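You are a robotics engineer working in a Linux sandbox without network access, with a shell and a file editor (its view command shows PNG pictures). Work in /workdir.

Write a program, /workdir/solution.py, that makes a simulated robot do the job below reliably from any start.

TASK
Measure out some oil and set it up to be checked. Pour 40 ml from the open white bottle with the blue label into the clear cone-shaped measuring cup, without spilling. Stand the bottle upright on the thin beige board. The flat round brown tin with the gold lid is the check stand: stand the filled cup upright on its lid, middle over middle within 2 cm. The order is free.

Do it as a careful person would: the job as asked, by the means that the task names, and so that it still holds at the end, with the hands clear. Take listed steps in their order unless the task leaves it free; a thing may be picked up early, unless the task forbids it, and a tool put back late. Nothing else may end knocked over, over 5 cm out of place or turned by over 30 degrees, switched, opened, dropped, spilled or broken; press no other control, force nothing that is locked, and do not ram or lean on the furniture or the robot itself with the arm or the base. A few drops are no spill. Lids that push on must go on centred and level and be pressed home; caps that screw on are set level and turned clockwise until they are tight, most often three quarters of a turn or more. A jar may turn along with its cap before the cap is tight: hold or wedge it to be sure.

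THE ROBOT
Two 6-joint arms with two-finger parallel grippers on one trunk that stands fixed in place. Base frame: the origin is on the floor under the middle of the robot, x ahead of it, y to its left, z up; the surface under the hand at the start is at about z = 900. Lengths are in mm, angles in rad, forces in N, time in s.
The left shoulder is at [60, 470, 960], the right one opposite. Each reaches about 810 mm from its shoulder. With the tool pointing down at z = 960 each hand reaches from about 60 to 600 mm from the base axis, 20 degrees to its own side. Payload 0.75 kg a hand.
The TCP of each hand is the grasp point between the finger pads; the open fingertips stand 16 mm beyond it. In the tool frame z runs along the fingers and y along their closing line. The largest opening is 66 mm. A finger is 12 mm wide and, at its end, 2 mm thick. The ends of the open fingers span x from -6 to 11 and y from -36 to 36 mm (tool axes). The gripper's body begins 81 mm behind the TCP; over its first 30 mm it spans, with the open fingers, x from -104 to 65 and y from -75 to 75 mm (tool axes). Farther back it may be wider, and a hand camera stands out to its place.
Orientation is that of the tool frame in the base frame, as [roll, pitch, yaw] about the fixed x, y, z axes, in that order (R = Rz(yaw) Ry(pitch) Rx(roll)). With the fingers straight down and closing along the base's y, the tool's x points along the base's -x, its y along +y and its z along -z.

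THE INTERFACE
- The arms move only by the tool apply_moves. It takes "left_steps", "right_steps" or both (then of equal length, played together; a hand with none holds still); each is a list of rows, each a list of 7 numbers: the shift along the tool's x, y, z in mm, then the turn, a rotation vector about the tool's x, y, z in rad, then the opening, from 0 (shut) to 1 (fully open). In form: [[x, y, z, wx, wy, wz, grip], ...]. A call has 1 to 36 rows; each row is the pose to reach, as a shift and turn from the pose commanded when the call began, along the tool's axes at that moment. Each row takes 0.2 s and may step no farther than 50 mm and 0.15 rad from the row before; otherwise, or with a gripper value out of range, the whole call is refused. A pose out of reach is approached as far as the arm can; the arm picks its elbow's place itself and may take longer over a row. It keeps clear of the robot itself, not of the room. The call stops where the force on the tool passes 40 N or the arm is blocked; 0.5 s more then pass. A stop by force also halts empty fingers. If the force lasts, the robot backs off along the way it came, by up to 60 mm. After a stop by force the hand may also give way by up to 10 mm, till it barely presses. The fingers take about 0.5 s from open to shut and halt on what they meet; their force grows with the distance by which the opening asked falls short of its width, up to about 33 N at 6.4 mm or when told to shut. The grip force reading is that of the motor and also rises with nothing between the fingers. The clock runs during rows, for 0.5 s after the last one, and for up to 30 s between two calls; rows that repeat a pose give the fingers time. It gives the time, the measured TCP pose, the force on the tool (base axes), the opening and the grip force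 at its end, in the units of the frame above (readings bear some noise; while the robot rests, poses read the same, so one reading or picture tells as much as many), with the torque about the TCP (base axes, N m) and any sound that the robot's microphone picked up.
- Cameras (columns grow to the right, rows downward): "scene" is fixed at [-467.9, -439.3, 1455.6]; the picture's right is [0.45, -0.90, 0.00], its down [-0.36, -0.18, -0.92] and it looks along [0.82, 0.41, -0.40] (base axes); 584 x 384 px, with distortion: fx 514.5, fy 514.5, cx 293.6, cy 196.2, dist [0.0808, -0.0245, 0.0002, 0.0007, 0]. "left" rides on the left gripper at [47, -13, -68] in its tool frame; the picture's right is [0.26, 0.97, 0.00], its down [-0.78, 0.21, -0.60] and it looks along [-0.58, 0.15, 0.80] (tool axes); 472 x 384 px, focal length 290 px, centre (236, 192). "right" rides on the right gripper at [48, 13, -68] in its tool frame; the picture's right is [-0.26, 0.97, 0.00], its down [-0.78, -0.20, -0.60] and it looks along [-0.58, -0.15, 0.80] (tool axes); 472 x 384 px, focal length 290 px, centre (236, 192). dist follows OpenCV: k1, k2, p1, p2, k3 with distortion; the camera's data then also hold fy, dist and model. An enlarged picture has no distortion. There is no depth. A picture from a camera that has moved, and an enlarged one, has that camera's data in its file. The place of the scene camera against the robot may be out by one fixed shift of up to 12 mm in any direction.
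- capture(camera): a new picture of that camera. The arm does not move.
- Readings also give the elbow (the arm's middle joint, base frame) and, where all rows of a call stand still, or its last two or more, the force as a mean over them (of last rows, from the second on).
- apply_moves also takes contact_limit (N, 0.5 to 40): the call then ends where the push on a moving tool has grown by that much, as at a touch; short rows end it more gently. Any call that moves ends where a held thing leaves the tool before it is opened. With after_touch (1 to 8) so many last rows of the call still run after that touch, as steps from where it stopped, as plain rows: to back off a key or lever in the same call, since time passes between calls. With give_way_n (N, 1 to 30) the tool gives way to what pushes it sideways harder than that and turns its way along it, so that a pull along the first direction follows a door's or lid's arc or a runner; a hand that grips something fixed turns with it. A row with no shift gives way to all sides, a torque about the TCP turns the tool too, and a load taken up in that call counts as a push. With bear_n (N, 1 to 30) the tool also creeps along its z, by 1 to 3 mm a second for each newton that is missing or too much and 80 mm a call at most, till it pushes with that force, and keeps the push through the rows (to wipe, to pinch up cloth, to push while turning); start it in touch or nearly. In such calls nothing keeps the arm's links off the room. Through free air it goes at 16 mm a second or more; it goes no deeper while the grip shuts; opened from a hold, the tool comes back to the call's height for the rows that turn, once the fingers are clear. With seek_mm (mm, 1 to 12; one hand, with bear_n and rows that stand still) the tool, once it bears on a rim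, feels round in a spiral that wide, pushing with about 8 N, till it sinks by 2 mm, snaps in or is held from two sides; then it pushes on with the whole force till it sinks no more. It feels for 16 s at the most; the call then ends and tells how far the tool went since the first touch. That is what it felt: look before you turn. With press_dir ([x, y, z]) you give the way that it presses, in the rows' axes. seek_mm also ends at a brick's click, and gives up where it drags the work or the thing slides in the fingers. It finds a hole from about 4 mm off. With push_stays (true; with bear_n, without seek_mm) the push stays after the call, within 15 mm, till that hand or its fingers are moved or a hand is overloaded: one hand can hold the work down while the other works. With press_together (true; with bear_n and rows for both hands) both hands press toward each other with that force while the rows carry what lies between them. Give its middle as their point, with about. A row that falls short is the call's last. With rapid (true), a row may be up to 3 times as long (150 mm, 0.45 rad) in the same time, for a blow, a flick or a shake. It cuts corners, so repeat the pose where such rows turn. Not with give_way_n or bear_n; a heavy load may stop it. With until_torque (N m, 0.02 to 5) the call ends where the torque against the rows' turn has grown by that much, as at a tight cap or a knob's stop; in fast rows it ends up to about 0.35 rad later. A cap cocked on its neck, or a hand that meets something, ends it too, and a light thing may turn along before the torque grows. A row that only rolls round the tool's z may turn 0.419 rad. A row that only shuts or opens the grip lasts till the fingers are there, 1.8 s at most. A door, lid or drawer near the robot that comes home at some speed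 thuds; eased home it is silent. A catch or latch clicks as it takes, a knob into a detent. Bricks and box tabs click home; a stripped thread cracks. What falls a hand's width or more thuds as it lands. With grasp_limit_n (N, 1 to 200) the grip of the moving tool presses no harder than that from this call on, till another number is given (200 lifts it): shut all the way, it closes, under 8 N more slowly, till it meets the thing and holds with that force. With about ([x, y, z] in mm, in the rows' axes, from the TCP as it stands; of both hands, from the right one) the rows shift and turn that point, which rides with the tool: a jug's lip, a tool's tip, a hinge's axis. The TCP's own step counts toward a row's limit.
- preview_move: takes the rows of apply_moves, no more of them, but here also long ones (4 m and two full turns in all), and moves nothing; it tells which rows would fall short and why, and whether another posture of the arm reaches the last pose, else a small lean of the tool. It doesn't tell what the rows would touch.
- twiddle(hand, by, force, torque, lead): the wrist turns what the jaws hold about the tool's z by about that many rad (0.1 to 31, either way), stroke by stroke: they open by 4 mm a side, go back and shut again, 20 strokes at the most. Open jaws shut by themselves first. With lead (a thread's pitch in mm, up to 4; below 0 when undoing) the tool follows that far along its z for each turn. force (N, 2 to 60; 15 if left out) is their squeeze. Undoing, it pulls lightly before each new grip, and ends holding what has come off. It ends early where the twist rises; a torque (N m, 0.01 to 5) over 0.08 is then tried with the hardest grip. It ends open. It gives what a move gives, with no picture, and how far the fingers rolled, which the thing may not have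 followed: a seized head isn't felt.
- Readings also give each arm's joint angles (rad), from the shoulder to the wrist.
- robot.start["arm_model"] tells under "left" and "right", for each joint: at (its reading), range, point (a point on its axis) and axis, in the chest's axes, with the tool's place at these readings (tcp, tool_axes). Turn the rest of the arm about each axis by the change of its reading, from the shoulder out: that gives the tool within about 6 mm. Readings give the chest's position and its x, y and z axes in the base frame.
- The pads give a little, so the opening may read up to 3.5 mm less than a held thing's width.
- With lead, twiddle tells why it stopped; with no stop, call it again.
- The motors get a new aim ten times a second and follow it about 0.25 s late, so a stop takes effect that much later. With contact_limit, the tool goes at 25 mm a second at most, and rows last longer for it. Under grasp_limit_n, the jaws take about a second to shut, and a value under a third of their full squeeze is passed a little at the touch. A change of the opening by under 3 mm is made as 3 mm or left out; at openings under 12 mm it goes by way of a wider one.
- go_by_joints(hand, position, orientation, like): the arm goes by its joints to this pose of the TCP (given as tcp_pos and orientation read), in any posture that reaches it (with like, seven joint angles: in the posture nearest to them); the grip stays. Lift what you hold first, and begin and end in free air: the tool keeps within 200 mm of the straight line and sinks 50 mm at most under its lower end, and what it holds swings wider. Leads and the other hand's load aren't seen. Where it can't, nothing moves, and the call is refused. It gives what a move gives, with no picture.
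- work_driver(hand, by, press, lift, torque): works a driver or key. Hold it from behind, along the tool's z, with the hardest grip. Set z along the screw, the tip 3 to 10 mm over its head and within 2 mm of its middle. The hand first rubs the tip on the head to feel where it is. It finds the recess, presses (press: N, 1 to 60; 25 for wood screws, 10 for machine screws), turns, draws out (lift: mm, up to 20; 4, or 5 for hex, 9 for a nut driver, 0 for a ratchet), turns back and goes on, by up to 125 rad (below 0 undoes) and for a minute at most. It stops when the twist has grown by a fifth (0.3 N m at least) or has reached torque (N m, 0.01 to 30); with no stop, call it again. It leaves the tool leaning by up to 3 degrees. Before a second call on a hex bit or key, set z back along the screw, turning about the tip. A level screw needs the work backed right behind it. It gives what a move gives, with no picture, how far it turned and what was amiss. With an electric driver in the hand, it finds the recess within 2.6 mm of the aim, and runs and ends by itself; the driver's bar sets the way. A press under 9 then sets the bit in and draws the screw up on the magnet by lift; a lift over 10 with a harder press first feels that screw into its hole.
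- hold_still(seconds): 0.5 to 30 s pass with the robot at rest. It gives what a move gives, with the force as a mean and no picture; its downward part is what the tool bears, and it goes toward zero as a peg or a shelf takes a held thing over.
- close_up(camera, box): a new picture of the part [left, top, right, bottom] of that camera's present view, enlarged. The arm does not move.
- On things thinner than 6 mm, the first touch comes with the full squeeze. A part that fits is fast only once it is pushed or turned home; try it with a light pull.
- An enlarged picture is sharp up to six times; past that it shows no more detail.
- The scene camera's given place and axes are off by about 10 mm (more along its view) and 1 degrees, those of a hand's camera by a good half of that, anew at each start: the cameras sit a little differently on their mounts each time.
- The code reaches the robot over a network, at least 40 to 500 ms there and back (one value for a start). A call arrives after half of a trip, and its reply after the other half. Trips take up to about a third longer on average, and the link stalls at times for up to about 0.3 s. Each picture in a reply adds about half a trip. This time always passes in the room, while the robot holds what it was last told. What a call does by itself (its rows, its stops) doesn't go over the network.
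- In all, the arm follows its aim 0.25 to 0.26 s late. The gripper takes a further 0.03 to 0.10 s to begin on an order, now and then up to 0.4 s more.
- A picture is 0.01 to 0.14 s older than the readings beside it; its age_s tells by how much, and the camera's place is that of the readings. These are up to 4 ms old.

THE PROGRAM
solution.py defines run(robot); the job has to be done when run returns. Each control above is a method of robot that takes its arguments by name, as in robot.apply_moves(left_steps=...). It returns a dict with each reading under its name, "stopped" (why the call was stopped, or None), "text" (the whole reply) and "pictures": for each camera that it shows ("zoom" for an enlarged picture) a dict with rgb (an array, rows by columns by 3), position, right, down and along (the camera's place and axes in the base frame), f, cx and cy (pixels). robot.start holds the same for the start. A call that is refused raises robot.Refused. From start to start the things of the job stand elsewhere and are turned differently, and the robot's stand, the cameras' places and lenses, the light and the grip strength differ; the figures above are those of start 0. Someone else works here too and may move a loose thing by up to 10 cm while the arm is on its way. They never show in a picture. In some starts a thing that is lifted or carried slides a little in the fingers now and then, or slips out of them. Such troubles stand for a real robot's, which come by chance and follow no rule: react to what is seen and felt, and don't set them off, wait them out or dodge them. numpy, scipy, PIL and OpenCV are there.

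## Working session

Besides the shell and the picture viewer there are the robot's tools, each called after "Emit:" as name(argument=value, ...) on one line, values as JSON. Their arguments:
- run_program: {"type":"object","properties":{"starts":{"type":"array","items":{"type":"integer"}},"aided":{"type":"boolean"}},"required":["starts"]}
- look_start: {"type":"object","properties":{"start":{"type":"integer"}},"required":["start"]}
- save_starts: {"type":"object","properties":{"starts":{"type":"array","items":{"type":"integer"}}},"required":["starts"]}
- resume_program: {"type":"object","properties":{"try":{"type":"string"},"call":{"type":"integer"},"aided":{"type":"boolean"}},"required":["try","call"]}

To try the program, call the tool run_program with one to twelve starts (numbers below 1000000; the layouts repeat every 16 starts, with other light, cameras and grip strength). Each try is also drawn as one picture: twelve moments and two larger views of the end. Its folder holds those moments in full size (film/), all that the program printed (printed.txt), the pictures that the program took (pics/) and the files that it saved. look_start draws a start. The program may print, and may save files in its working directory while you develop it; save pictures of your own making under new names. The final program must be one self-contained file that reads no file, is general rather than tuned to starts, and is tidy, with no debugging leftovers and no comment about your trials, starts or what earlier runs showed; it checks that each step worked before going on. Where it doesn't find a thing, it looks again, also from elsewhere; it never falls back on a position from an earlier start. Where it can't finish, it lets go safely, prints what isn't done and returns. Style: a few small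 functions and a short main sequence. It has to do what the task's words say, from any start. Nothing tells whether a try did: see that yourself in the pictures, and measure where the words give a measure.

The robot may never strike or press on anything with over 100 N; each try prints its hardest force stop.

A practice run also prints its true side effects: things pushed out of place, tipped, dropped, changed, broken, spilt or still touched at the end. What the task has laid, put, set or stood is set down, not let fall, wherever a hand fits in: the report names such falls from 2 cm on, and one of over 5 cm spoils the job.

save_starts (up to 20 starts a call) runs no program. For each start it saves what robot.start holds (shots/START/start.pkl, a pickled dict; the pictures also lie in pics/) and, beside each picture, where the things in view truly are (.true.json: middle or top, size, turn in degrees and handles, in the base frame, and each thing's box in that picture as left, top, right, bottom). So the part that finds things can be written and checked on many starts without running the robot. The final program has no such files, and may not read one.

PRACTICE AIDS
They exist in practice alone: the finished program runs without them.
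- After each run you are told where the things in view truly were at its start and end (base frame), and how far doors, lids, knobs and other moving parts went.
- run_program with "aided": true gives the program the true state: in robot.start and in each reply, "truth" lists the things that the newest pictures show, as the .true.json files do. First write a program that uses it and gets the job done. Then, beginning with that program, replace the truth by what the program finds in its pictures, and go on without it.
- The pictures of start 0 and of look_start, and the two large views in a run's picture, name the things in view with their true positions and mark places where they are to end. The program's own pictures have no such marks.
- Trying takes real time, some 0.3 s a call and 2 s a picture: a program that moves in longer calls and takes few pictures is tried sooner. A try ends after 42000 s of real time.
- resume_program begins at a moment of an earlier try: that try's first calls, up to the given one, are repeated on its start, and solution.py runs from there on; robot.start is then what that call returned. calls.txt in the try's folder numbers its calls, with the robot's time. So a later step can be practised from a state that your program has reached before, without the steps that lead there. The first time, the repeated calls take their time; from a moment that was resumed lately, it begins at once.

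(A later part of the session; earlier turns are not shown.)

```bash
cd /workdir; wc -l dev/parts/*.py; cat dev/parts/10_vision.py dev/parts/20_things.py
```

```text
  152 dev/parts/10_vision.py
  101 dev/parts/20_things.py
  115 dev/parts/30_cup.py
  176 dev/parts/40_hand.py
  337 dev/parts/50_job.py
  881 total
"""Pour 40 ml of oil into the measuring cup, stand the bottle on the board and the cup on the tin.

The right hand handles the bottle. The left hand's camera watches the pour; then that hand carries the cup.
Things are found by matching their known shapes in the hands' pictures. Lengths are in mm, angles in rad.
"""
from collections import namedtuple
from contextlib import suppress

import cv2
import numpy as np
from scipy.ndimage import maximum_filter
from scipy.optimize import least_squares
from scipy.spatial.transform import Rotation

BENCH = 900.0
UP = np.array([0.0, 0.0, 1.0])
FLAT = np.array([1.0, 1.0, 0.0])

Pose = namedtuple("Pose", "foot axes")


class Trouble(Exception):
    """A step did not work out."""


# ---------------------------------------------------------------- geometry

def turn(vector):
    return Rotation.from_rotvec(vector).as_matrix()


def length(v):
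    return np.linalg.norm(v, axis=-1)


def unit(v):
    return v / length(v)[..., None]


def heading(v):
    return np.arctan2(v[..., 1], v[..., 0])


def polar(radius, angle, z=0.0):
    return np.stack(np.broadcast_arrays(radius * np.cos(angle), radius * np.sin(angle), z), axis=-1)


def line(a, b, n):
    return np.linspace(a, b, n + 1, axis=-2)


def arc(radius, z, first, last, n=16):
    return polar(radius, np.linspace(first, last, n + 1, axis=-1), z)


def grid(*axes):
    return np.stack(np.meshgrid(*axes, indexing="ij"), axis=-1).reshape(-1, len(axes)).astype(float)


def steps(reach, step):
    return np.arange(-reach, reach + step / 2, step)


def facing(eye, radius):
    """The angles between which the eye sees an upright cylinder's wall."""
    half = np.arccos(np.minimum(radius / length(eye[..., :2]), 1))
    return heading(eye) - half, heading(eye) + half


# ---------------------------------------------------------------- pictures

class View:
    """A picture with its camera. What the fingers hide reads as NaN."""

    def __init__(self, picture, eye, axes, hidden=(), balance=1.0):
        self.eye, self.axes, self.f = eye, axes, picture["f"]
        self.centre = np.array([picture["cx"], picture["cy"]])
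        self.rgb = rgb = cv2.GaussianBlur(np.float32(picture["rgb"] * balance), (0, 0), 0.7)
        mask = np.zeros(rgb.shape[:2], np.uint8)
        for polygon in hidden:
            cv2.fillPoly(mask, [np.int32(self.project(polygon))], 1)
        self.shown = cv2.dilate(mask, np.ones((5, 5), np.uint8)) == 0
        self.light = np.log(rgb.mean(axis=2) + 10)
        red, green, blue = np.log(np.moveaxis(rgb, 2, 0) + 25)
        self.warm, self.red, self.yellow = red - blue, red - green, green - blue

    def project(self, points):
        q = (points - self.eye) @ self.axes.T
        return self.centre + self.f * q[..., :2] / np.maximum(q[..., 2:], 1.0)

    def scale(self, point):
        """Pixels to the mm at this point."""
        return self.f / max((point - self.eye) @ self.axes[2], 30.0)

    def sample(self, channel, pixels):
        image = np.where(self.shown, channel, np.nan).astype(np.float32)
        rows = np.float32(pixels - 0.5).reshape(-1, *pixels.shape[-2:])
        values = [cv2.remap(image, part, None, cv2.INTER_LINEAR, borderValue=np.nan)
                  for part in np.array_split(rows, 1 + len(rows) // 30000)]
        return np.concatenate(values).reshape(pixels.shape[:-1])

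    def excess(self, channel, points):
        """The mean of the channel over the first half of the points, less that over the second half."""
        on, off = np.split(self.sample(channel, self.project(points)), 2, axis=-1)
        return np.nan_to_num(on - off).mean(axis=-1)

    def trace(self, curves):
        """Middles of the curves' segments in the picture, and their normals (to the left of the way)."""
        ends = [self.project(curve) for curve in curves]
        middle = np.concatenate([e[..., 1:, :] + e[..., :-1, :] for e in ends], axis=-2) / 2
        way = unit(np.concatenate([np.diff(e, axis=-2) for e in ends], axis=-2) + 1e-9)
        return middle, way[..., ::-1] * [1, -1]

    def contrast(self, channels, curves, gap, strong):
        """From -1 to 1: how clearly each curve's channel is higher on its left, gap pixels to each side."""
        rises = []
        for channel, curve in zip(channels, curves):
            middle, normal = self.trace([curve])
            rises.append(self.sample(channel, middle + gap * normal) - self.sample(channel, middle - gap * normal))
        return np.clip(np.nan_to_num(np.concatenate(rises, axis=-1)) / strong, -1, 1).mean(axis=-1)

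    def edges(self, channel, curve, reach):
        """The steepest rise across each segment of the curve, within reach: where it is, and how high."""
        middle, normal = self.trace([curve])
        offsets = steps(np.ceil(reach) + 1.5, 0.5)
        profile = self.sample(channel, middle[:, None] + normal[:, None] * offsets[:, None])
        rise = np.nan_to_num(profile[:, 6:] - profile[:, :-6])
        offsets, top = offsets[3:-3], rise.max(axis=1)
        near = np.abs(offsets - offsets[rise.argmax(axis=1), None]) <= 1.5
        crest = np.maximum(rise - 0.5 * top[:, None], 0) * near + 1e-9
        return middle + normal * (crest @ offsets / crest.sum(axis=1))[:, None], top


def fit_edges(view, channels, outline, spread, strong, reach, close=1.5):
    """Bend the curves outline(x) onto edges that have their channel's higher value on the left.

    x starts at zero and is held there by spread. Returns x and the share of the outline in view that lies on an edge."""
    x = np.zeros(len(spread))
    for span in np.maximum(reach * np.array([1, 0.6, 0.3, 0.1]), 2):
        found = [view.edges(channel, curve, span) for channel, curve in zip(channels, outline(x))]
        edge, rise = map(np.concatenate, zip(*found))
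        weight, normal = np.clip(rise / strong, 0, 1), view.trace(outline(x))[1]

        def misses(x):
            return ((view.trace(outline(x))[0] - edge) * normal).sum(axis=1)

        def residuals(x):
            return np.r_[weight * np.arcsinh(2 * misses(x)), x / spread]

        x = least_squares(residuals, x, x_scale=spread, max_nfev=10).x
    in_view = np.isfinite(view.sample(view.light, view.trace(outline(x))[0]))
    return x, np.mean((weight > 0.5) & (np.abs(misses(x)) < close)) / max(in_view.mean(), 0.6)


# ---------------------------------------------------------------- things with a coloured outline
# An outline is given in the thing's own frame, for an eye at a given place, with the warmer colour on its left.

Shape = namedtuple("Shape", "name outline channels middle size step strong sure turns", defaults=[1])

MOUTH, RING = 154.0, 137.0
TOPS = {"tin": 28.0, "board": 6.0}
OIL_FLOOR, OIL_MARK = 1.0, 17.7


def drum(eye, radii, low, high, n, over_top):
    """An upright cone, anticlockwise; its upper edge is the far one (over_top) or the near one."""
    first, last = facing(eye, radii[0])
    foot, top = arc(radii[0], low, first, last), arc(radii[1], high, last, first + 2 * np.pi * over_top)
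    return [foot, line(foot[..., -1, :], top[..., 0, :], n), top, line(top[..., -1, :], foot[..., 0, :], n)]


def label_outline(eye):
    return [curve[..., ::-1, :] for curve in drum(eye, (30.0, 30.0), 27.0, 90.5, 12, over_top=False)]


def neck_outline(eye):
    """The yellow ring under the neck, and the dark opening."""
    front = heading(eye)
    return [arc(15.45, RING, front, front + 2 * np.pi, 32), arc(11.15, MOUTH, front + 2 * np.pi, front, 32)]


def tin_outline(eye):
    return drum(eye, (50.0, 50.0), 0.0, TOPS["tin"], 7, over_top=True)


def board_outline(eye):
    corners = np.array([[70, -45, 0], [70, 45, 0], [-70, 45, 0], [-70, -45, 0]])
    sides = [(line(a, b, 12), (a + b) / 2) for a, b in zip(corners, np.roll(corners, -1, axis=0))]
    return [side + TOPS["board"] * UP * ((eye - middle) @ middle < 0)[..., None, None] for side, middle in sides]


def oil_radius(z):
    return 25.3 + 0.07 * z


def oil_outline(eye, level=OIL_MARK):
    """The oil's outline, and the near edge of its surface, below which it looks redder."""
    first, last = facing(eye, 26)
    return [*drum(eye, (oil_radius(OIL_FLOOR), oil_radius(level)), OIL_FLOOR, level, 4, over_top=True),
            arc(oil_radius(level), level, last - 0.3, first + 0.3, 28)]


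BOTTLE = Shape("bottle", label_outline, ["warm"] * 4, middle=65, size=170, step=6, strong=0.2, sure=0.72)
NECK = Shape("neck", neck_outline, ["yellow", "light"], middle=MOUTH, size=100, step=2.5, strong=0.2, sure=0.6)
TIN = Shape("tin", tin_outline, ["warm"] * 4, middle=20, size=190, step=6, strong=0.3, sure=0.65)
BOARD = Shape("board", board_outline, ["warm"] * 4, middle=0, size=230, step=7, strong=0.18, sure=0.7, turns=18)
OIL = Shape("cup", oil_outline, ["red", "red", "yellow", "red", "red"], middle=15, size=130, step=4, strong=0.1, sure=0.56)


def along(pose, height):
    return pose.foot + height * pose.axes[:, 2]


def drawn(view, outline, pose, *more):
    """The outline in the base frame; pose.foot may hold many places."""
    eye = (view.eye - pose.foot) @ pose.axes
    return [pose.foot[..., None, :] + curve @ pose.axes.T for curve in outline(eye, *more)]


def nudged(pose, x, middle):
    """The pose shifted by x[:3] and turned by x[3:6] about the thing's middle."""
    axes = turn(x[3:6]) @ pose.axes
    return Pose(pose.foot + x[:3] + middle * (pose.axes[:, 2] - axes[:, 2]), axes)


def match(view, shape, poses, lean=0.03):
    """The best of these poses, fitted to the picture's edges, and the share of its outline that is seen."""
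    channels = [getattr(view, name) for name in shape.channels]
    scale = view.scale(along(poses[0], shape.middle).mean(axis=0))
    gap = 0.8 * shape.step * scale
    scores = np.array([view.contrast(channels, drawn(view, shape.outline, pose), gap, shape.strong) for pose in poses])
    which, where = np.unravel_index(scores.argmax(), scores.shape)
    pose = Pose(poses[which].foot[where], poses[which].axes)
    x, share = fit_edges(view, channels, lambda x: drawn(view, shape.outline, nudged(pose, x, shape.middle)),
                         np.array([15, 15, 15, lean, lean, 0.1]), shape.strong, 1.5 * gap, max(1.5, 0.9 * scale))
    return nudged(pose, x, shape.middle), share


def match_standing(view, shape, near, reach):
    """The same for a thing that stands upright within reach of a point."""
    feet = near + grid(steps(reach, shape.step), steps(reach, shape.step), [0])
    return match(view, shape, [Pose(feet, turn(UP * np.pi * k / shape.turns)) for k in range(shape.turns)])


def match_neck(view, near, axes, reach):
    """The same for the bottle's neck, with its mouth within reach of a point and leaning about like these axes."""
    mouths = near + grid(steps(reach, NECK.step), steps(reach, NECK.step), steps(reach, 15)) @ view.axes
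    leaning = [turn(lean @ view.axes[:2]) @ axes for lean in grid(steps(0.12, 0.12), steps(0.12, 0.12))]
    poses = [Pose(mouths - MOUTH * axes[:, 2], axes) for axes in leaning]
    fits = [match(view, NECK, poses, lean=0.08)]
    if fits[0][1] < NECK.sure + 0.1:
        fits += [match(view, NECK, [pose], lean=0.08) for pose in poses]
    return max(fits, key=lambda fit: fit[1])
```

```bash
cd /workdir; cat dev/parts/30_cup.py dev/parts/40_hand.py
```

```text
# ---------------------------------------------------------------- the clear cup and its oil

CUP = Shape("cup", None, None, middle=38, size=115, step=None, strong=None, sure=0.6)
TICKS = np.array([11.8, 21.9, 31.6, 40.6, 49.3, 57.6, 65.6])  # heights of 25, 50 ... 175 ml


def cup_radius(z):
    return 27.7 + 0.0707 * z


def cup_marks():
    """Points on the ticks and then between them; the same for the three number tags."""
    angles, heights = np.r_[grid([-0.61, -0.44, -0.26], TICKS), grid([-0.09], TICKS[1::2])].T
    ticks = [polar(cup_radius(heights + above), angles, heights + above) for above in (0, 4.4)]
    along, heights, side = grid([3, 6, 9, 12], TICKS[1::2], [-1, 1]).T
    tags = [np.c_[cup_radius(heights) + 0.4, along, heights + side * away] for away in (0.8, 7)]
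    return np.vstack(ticks), np.vstack(tags)


def cup_outline(eye, inward):
    """Points along the cup's two sides and then round its foot, this far inside its outline."""
    first, last = facing(eye, 30)
    z = np.linspace(6, 72, 12)
    sides = [polar(cup_radius(z) - inward, angle[..., None], z) for angle in (first, last)]
    return np.concatenate([*sides, arc(cup_radius(0) - inward, inward / 2, first + 0.3, last - 0.3, 15)], axis=-2)


def cup_cues(view, scale):
    """Maps of thin dark lines, of print and of wider dark bands, each from 0 to 1."""
    def cue(image, kind, size, strong):
        disk = cv2.getStructuringElement(cv2.MORPH_ELLIPSE, (int(size) // 2 * 2 + 1,) * 2)
        return np.minimum(cv2.morphologyEx(image, kind, disk) / strong, 1)

    return (cue(view.light, cv2.MORPH_BLACKHAT, max(2.6 * scale, 5), 0.2),
            cue(view.light, cv2.MORPH_GRADIENT, max(2 * scale, 3), 0.5),
            cue(cv2.GaussianBlur(view.light, (0, 0), 0.6 * scale), cv2.MORPH_BLACKHAT, 8 * scale, 0.08))


def climb(score, starts, spread):
    """Improve each start by ever smaller trial steps. Returns the best one and its score."""
    draw = np.random.default_rng(0).normal
    for shrink in 0.75 ** np.arange(10):
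        trials = starts[:, None] + shrink * np.r_[[0 * spread[0]], draw(size=(120, len(spread))) @ spread]
        scores = score(trials.reshape(-1, len(spread))).reshape(len(starts), -1)
        starts = trials[np.arange(len(starts)), scores.argmax(axis=1)]
    return starts[scores.max(axis=1).argmax()], scores.max()


def match_cup(view, near, reach, yaws=np.radians(np.arange(0, 360, 10))):
    """The pose that best explains ticks, tags and sides within reach of a point, and how well it does (about 1 if clearly)."""
    middle = CUP.middle * UP
    ray = near + middle - view.eye
    across = polar(1, heading(ray) + np.pi / 2)
    lines, lettering, bands = cup_cues(view, view.scale(near + middle))
    ticks, tags = cup_marks()

    def marks(at, axes):
        return (view.excess(lines, at[:, None] + (ticks - middle) @ axes)
                + view.excess(lettering, at[:, None] + (tags - middle) @ axes))

    def glass(at, axes):
        outside, band, inside = (view.project(at[:, None] + (cup_outline(view.eye - at, inward) - middle) @ axes)
                                 for inward in (-3, 2.2, 8))
        dark = view.sample(bands, band) - (view.sample(bands, outside) + view.sample(bands, inside)) / 2
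        shade = (view.sample(view.light, outside) - view.sample(view.light, inside)) / 0.09
        return np.nan_to_num(dark[:, :24]).mean(axis=1) + np.nan_to_num(2 * shade / (1 + shade ** 4) ** 0.75 / 1.2).mean(axis=1)

    def score(x):
        lean = turn(x[:, 3:] * FLAT).swapaxes(1, 2)
        doubt = ((x[:, 2] - near[2] - CUP.middle) / 9) ** 2 + (length(x[:, 3:5]) / 0.04) ** 2
        return marks(x[:, :3], turn(-x[:, 3:] * UP) @ lean) + glass(x[:, :3], lean) - 0.02 * doubt

    far, wide = steps(reach, 1.4), steps(reach, 2.5)
    spots = near + middle + grid(far, wide, [0]) @ turn(-heading(ray) * UP)
    scores = np.tile(glass(spots, np.eye(3)), (len(yaws), 1))
    likely = np.argsort(-scores[0])[:1500]
    scores[:, likely] += [marks(spots[likely], turn(-yaw * UP)) for yaw in yaws]
    cube = scores.reshape(len(yaws), len(far), len(wide))
    peaks = np.flatnonzero(cube == maximum_filter(cube, 5))
    which, where = np.divmod(peaks[np.argsort(-scores.flat[peaks])[:24]], len(spots))
    spread = np.diag([0, 0, 0, 0.015, 0.015, 0.07])
    spread[:3, :3] = 0.035 * ray, 1.5 * across, np.cross(unit(ray), across)
    x, best = climb(score, np.c_[spots[where], np.outer(yaws[which], UP)], spread)
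    axes = turn(x[3:] * FLAT) @ turn(x[3:] * UP)
    return Pose(x[:3] - axes @ middle, axes), best / 2.4


def read_oil(view, cup):
    """The oil's volume in ml."""
    channels, gap = [view.yellow] * 4 + [view.red], 1.8 * view.scale(cup.foot)
    tries = grid(steps(6, 2), steps(7.5, 1.5), steps(15, 15), np.arange(1.5, 36, 1))
    feet = cup.foot + tries[:, :3] @ [*view.axes[:2], unit(cup.foot - view.eye)]
    scores = view.contrast(channels, drawn(view, oil_outline, Pose(feet, cup.axes), tries[:, 3:]), gap, 0.15)
    if scores.max() < 0.25:
        return 0.0
    cup, level = Pose(feet[scores.argmax()], cup.axes), tries[scores.argmax(), 3]
    x, _ = fit_edges(view, channels, lambda x: drawn(view, oil_outline, nudged(cup, x, OIL.middle), level + x[6]),
                     np.array([8, 8, 8, 0.02, 0.02, 0.01, 3]), 0.1, 1.5 * gap)
    return float(np.interp(level + x[6], np.r_[OIL_FLOOR, TICKS], 25 * np.arange(8)))


def cup_detail(view, cup, margin):
    """The fine dark lines in and round the cup, drawn at 0.7 mm to the pixel."""
    across, down = steps(30 + margin, 0.7), steps(42 + margin, 0.7)
    pixels = view.project(along(cup, CUP.middle) + grid(across, down) @ view.axes[:2]).reshape(len(across), -1, 2)
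    patch = cv2.GaussianBlur(np.nan_to_num(view.sample(view.light, pixels), nan=4.5), (0, 0), 0.8)
    return np.clip(cv2.medianBlur(patch, 5) - patch, -0.1, 0.1)


def cup_shift(view, earlier, cup):
    """How far across the picture the cup has gone since an earlier view."""
    likeness = cv2.matchTemplate(cup_detail(view, cup, 35), cup_detail(earlier, cup, 0), cv2.TM_CCOEFF_NORMED)
    return 0.7 * (np.array(cv2.minMaxLoc(likeness)[3][::-1]) - len(likeness) // 2) @ view.axes[:2]


# ---------------------------------------------------------------- the hands
# A place is [x, y, z, pitch, roll]: the fingers always point away from the shoulder, which keeps the wrist calm.

# Outline of an open finger (tool frame): along one edge to the tip, across the tip, back along the other edge.
FINGER = np.array([[17.8, 48.5, -20], [10.6, 32.8, 16], [0.4, 32.7, 16], [-11.7, 35.7, -20]])


def aim(azimuth, pitch, roll=0.0):
    """Tool axes with the fingers along azimuth and pitched down, then rolled about them."""
    z, y = polar(np.cos(pitch), azimuth, -np.sin(pitch)), polar(1, azimuth + np.pi / 2)
    return np.column_stack([np.cross(y, z), y, z]) @ turn(roll * UP)


def camera_pose(picture):
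    u, _, v = np.linalg.svd([picture["right"], picture["down"], picture["along"]])
    return np.array(picture["position"], float), u @ v


class Hand:
    def __init__(self, robot, side):
        self.robot, self.side, self.grip, self.skew = robot, side, 1.0, np.eye(3)
        start = robot.start
        self.shoulder = np.array(start["chest position"]) + start["arm_model"][side]["point"][1]
        self.read(start)
        self.told = self.place
        self.load = self.other = None
        self.whole = start["pictures"][side]
        eye, axes = camera_pose(self.whole)
        self.given_mount = self.mount = (eye - self.pos) @ self.rot, axes @ self.rot
        rgb = self.whole["rgb"] + 5.0
        self.balance = np.median(rgb.mean(axis=2, keepdims=True) / rgb, axis=(0, 1))
        self.calibrate(self.whole)

    def read(self, reply):
        self.pos = np.array(reply[self.side + "_tcp_pos"], float)
        self.read_rot = Rotation.from_euler("xyz", reply[self.side + "_orientation"]).as_matrix()
        self.opening, self.joints = reply[self.side + "_opening"], np.array(reply[self.side + "_joint angles"])

    @property
    def rot(self):
        """The tool's axes: as read, put right by what the camera has seen of upright things."""
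        roll = turn(self.place_with(self.read_rot)[4] * UP)
        return self.read_rot @ roll.T @ self.skew @ roll

    @property
    def place(self):
        return self.place_with(self.rot)

    def place_with(self, rot):
        level = aim(self.azimuth(self.pos), 0).T @ rot
        return np.r_[self.pos, np.arctan2(level[0, 2], level[2, 2]), np.arctan2(level[1, 0], level[1, 1])]

    def level(self, pose):
        """Take a thing that has been seen standing as the vertical. Returns its pose, put right."""
        right = np.cross(pose.axes[:, 2], UP)
        self.skew = self.skew @ turn(right @ self.rot)
        return Pose(self.pos + turn(right) @ (pose.foot - self.pos), turn(right) @ pose.axes)

    def azimuth(self, point):
        return heading(point[:3] - self.shoulder)

    def radius(self, point):
        return length((point[:3] - self.shoulder) * FLAT)

    def axes(self, place):
        return aim(self.azimuth(place), *place[3:])

    def play(self, way, **options):
        """Command these places, one a row."""
        axes = self.axes(self.told)
        rows = [[*((place - self.told)[:3] @ axes), *Rotation.from_matrix(axes.T @ self.axes(place)).as_rotvec(),
                 self.grip] for place in way]
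        if not self.arrived(self.robot.apply_moves(**{self.side + "_steps": np.array(rows).tolist()}, **options), way[-1]):
            if self.load:
                raise Trouble(f"the {self.side} arm does not reach")
            self.swing(way[-1])

    def swing(self, place):
        """Go by the joints, which also takes the wrist through its dead point."""
        orientation = Rotation.from_matrix(self.axes(place)).as_euler("xyz")
        self.arrived(self.robot.go_by_joints(hand=self.side, position=place[:3].tolist(), orientation=orientation.tolist(),
                                             like=(self.joints * [1, 1, 1, 1, 0, 1, 0]).tolist()), place)

    def arrived(self, reply, place):
        """Take in a move's reply. Tells whether the arm could follow to the place."""
        self.read(reply)
        followed = not reply["stopped"] and "out of reach" not in reply["text"]
        self.told = place if followed else self.place_with(self.read_rot)
        if self.load and abs(self.opening - self.load.width) > 6:
            name, self.load = self.load.grasp.shape.name, None
            raise Trouble(f"the {name} has slipped out of the fingers")
        if reply["stopped"]:
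            raise Trouble(f"the {self.side} arm {reply['stopped']}")
        return followed

    def shift(self, change, speed=30.0):
        """Change the commanded place along a straight line; speed is in mm a row."""
        goal = self.told + change
        turns = Rotation.from_matrix([self.axes(place) for place in line(self.told, goal, 20)])
        angle = 20 * (turns[:-1].inv() * turns[1:]).magnitude().max()
        rows = int(np.ceil(max(length(change[:3]) / speed, angle / min(speed / 200, 0.13), 1)))
        for part in np.array_split(line(self.told, goal, rows)[1:], 1 + rows // 37):
            self.play(part)

    def go(self, place, speed=30.0, within=6.0):
        """Move, and make up for what the soft joints leave undone; a miss to the side counts threefold."""
        for _ in range(6):
            self.shift(place - self.place, speed)
            if length((place[:3] - self.pos) @ aim(self.azimuth(place), 0) * [1, 3, 1]) < within:
                return
        if length(place[:3] - self.pos) > within + 25:
            raise Trouble(f"the {self.side} hand does not get to its place")

    def rest(self):
        self.swing(np.r_[self.shoulder[:2] + [250, 0], BENCH + 280, 1.2, 0])

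    def squeeze(self, force):
        """Shut the fingers with this force; with none, open them."""
        self.grip = float(not force)
        self.play([self.told], grasp_limit_n=force or 200)

    def backed(self, place, distance):
        """The place this far back on a gentle slope, or as far as the arm folds."""
        distance = np.clip(self.radius(place) - 205, 0, distance)
        return place + np.r_[polar(-distance, self.azimuth(place), distance / 4), 0, 0]

    def placing(self, point, goal, pitch, roll=0.0):
        """The place at which this point of the tool's frame comes to the goal."""
        place = np.r_[goal, pitch, roll]
        for _ in range(3):
            place[:3] = goal - self.axes(place) @ point
        return place

    def view_of(self, picture):
        """The picture as a View, with the camera's mount as the fingers showed it."""
        eye, axes = camera_pose(picture)
        self.read_rot = axes.T @ self.given_mount[1]
        self.pos = eye - self.read_rot @ self.given_mount[0]
        hidden = [self.pos + polygon @ self.rot.T for polygon in self.fingers if self.grip == 1]
        return View(picture, self.pos + self.rot @ self.mount[0], self.mount[1] @ self.rot.T, hidden, self.balance)

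    def look(self, at=None, across=None):
        """A new view; with a point and a size in mm, an enlarged one of that part."""
        if at is None:
            return self.view_of(self.robot.capture(camera=self.side)["pictures"][self.side])
        whole = self.whole
        q = self.mount[1] @ ((at - self.pos) @ self.rot - self.mount[0])
        size = np.array(whole["rgb"].shape[1::-1], float)
        half = size / 2 * np.clip(across * whole["f"] / max(q[2], 1) / size[1], 0.2, 1)
        middle = np.clip([whole["cx"], whole["cy"]] + whole["f"] * q[:2] / max(q[2], 1), half, size - half)
        box = [int(round(v)) for v in (*(middle - half), *(middle + half))]
        return self.view_of(self.robot.close_up(camera=self.side, box=box)["pictures"]["zoom"])

    def vantage(self, point, away, height):
        """The place from which the camera, this far away and this high, sees a spot just under the fingertips."""
        reach, way = self.radius(point), self.azimuth(point)
        radius = np.clip(reach - away, 120, 455)
        pitch = min(np.arctan2(height, reach - radius) + 0.37, np.pi / 2)
        return self.placing(self.mount[0] * [1, 0, 1], self.shoulder * FLAT + polar(radius, way, BENCH + height), pitch)

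    def calibrate(self, picture):
        """Find how the camera really sits on the gripper, from the outline of the open fingers."""
        eye, axes = self.given_mount
        view = View(picture, eye, axes)
        edges = [line(a, b, n) for finger in (FINGER[::-1], FINGER * [1, -1, 1])
                 for a, b, n in zip(finger, finger[1:], (12, 5, 12))]
        shifts = grid(steps(18, 2), steps(14, 2), steps(15, 5))
        eye_shift = shifts[view.contrast([view.light] * 6, [edge - shifts[:, None] for edge in edges], 4, 0.5).argmax()]
        x, _ = fit_edges(view, [view.light] * 6,
                         lambda x: [(edge - eye - eye_shift - x[:3]) @ turn(x[3:]) + eye for edge in edges],
                         np.array([5, 5, 5, 0.006, 0.006, 0.006]), 0.4, 10)
        self.mount = eye + eye_shift + x[:3], axes @ turn(x[3:]).T
        whole = np.vstack([1.9 * FINGER[0] - 0.9 * FINGER[1], FINGER[1:3], 2.2 * FINGER[3] - 1.2 * FINGER[2], [-20, 70, -50]])
        self.fingers = [whole, whole * [1, -1, 1]]
```

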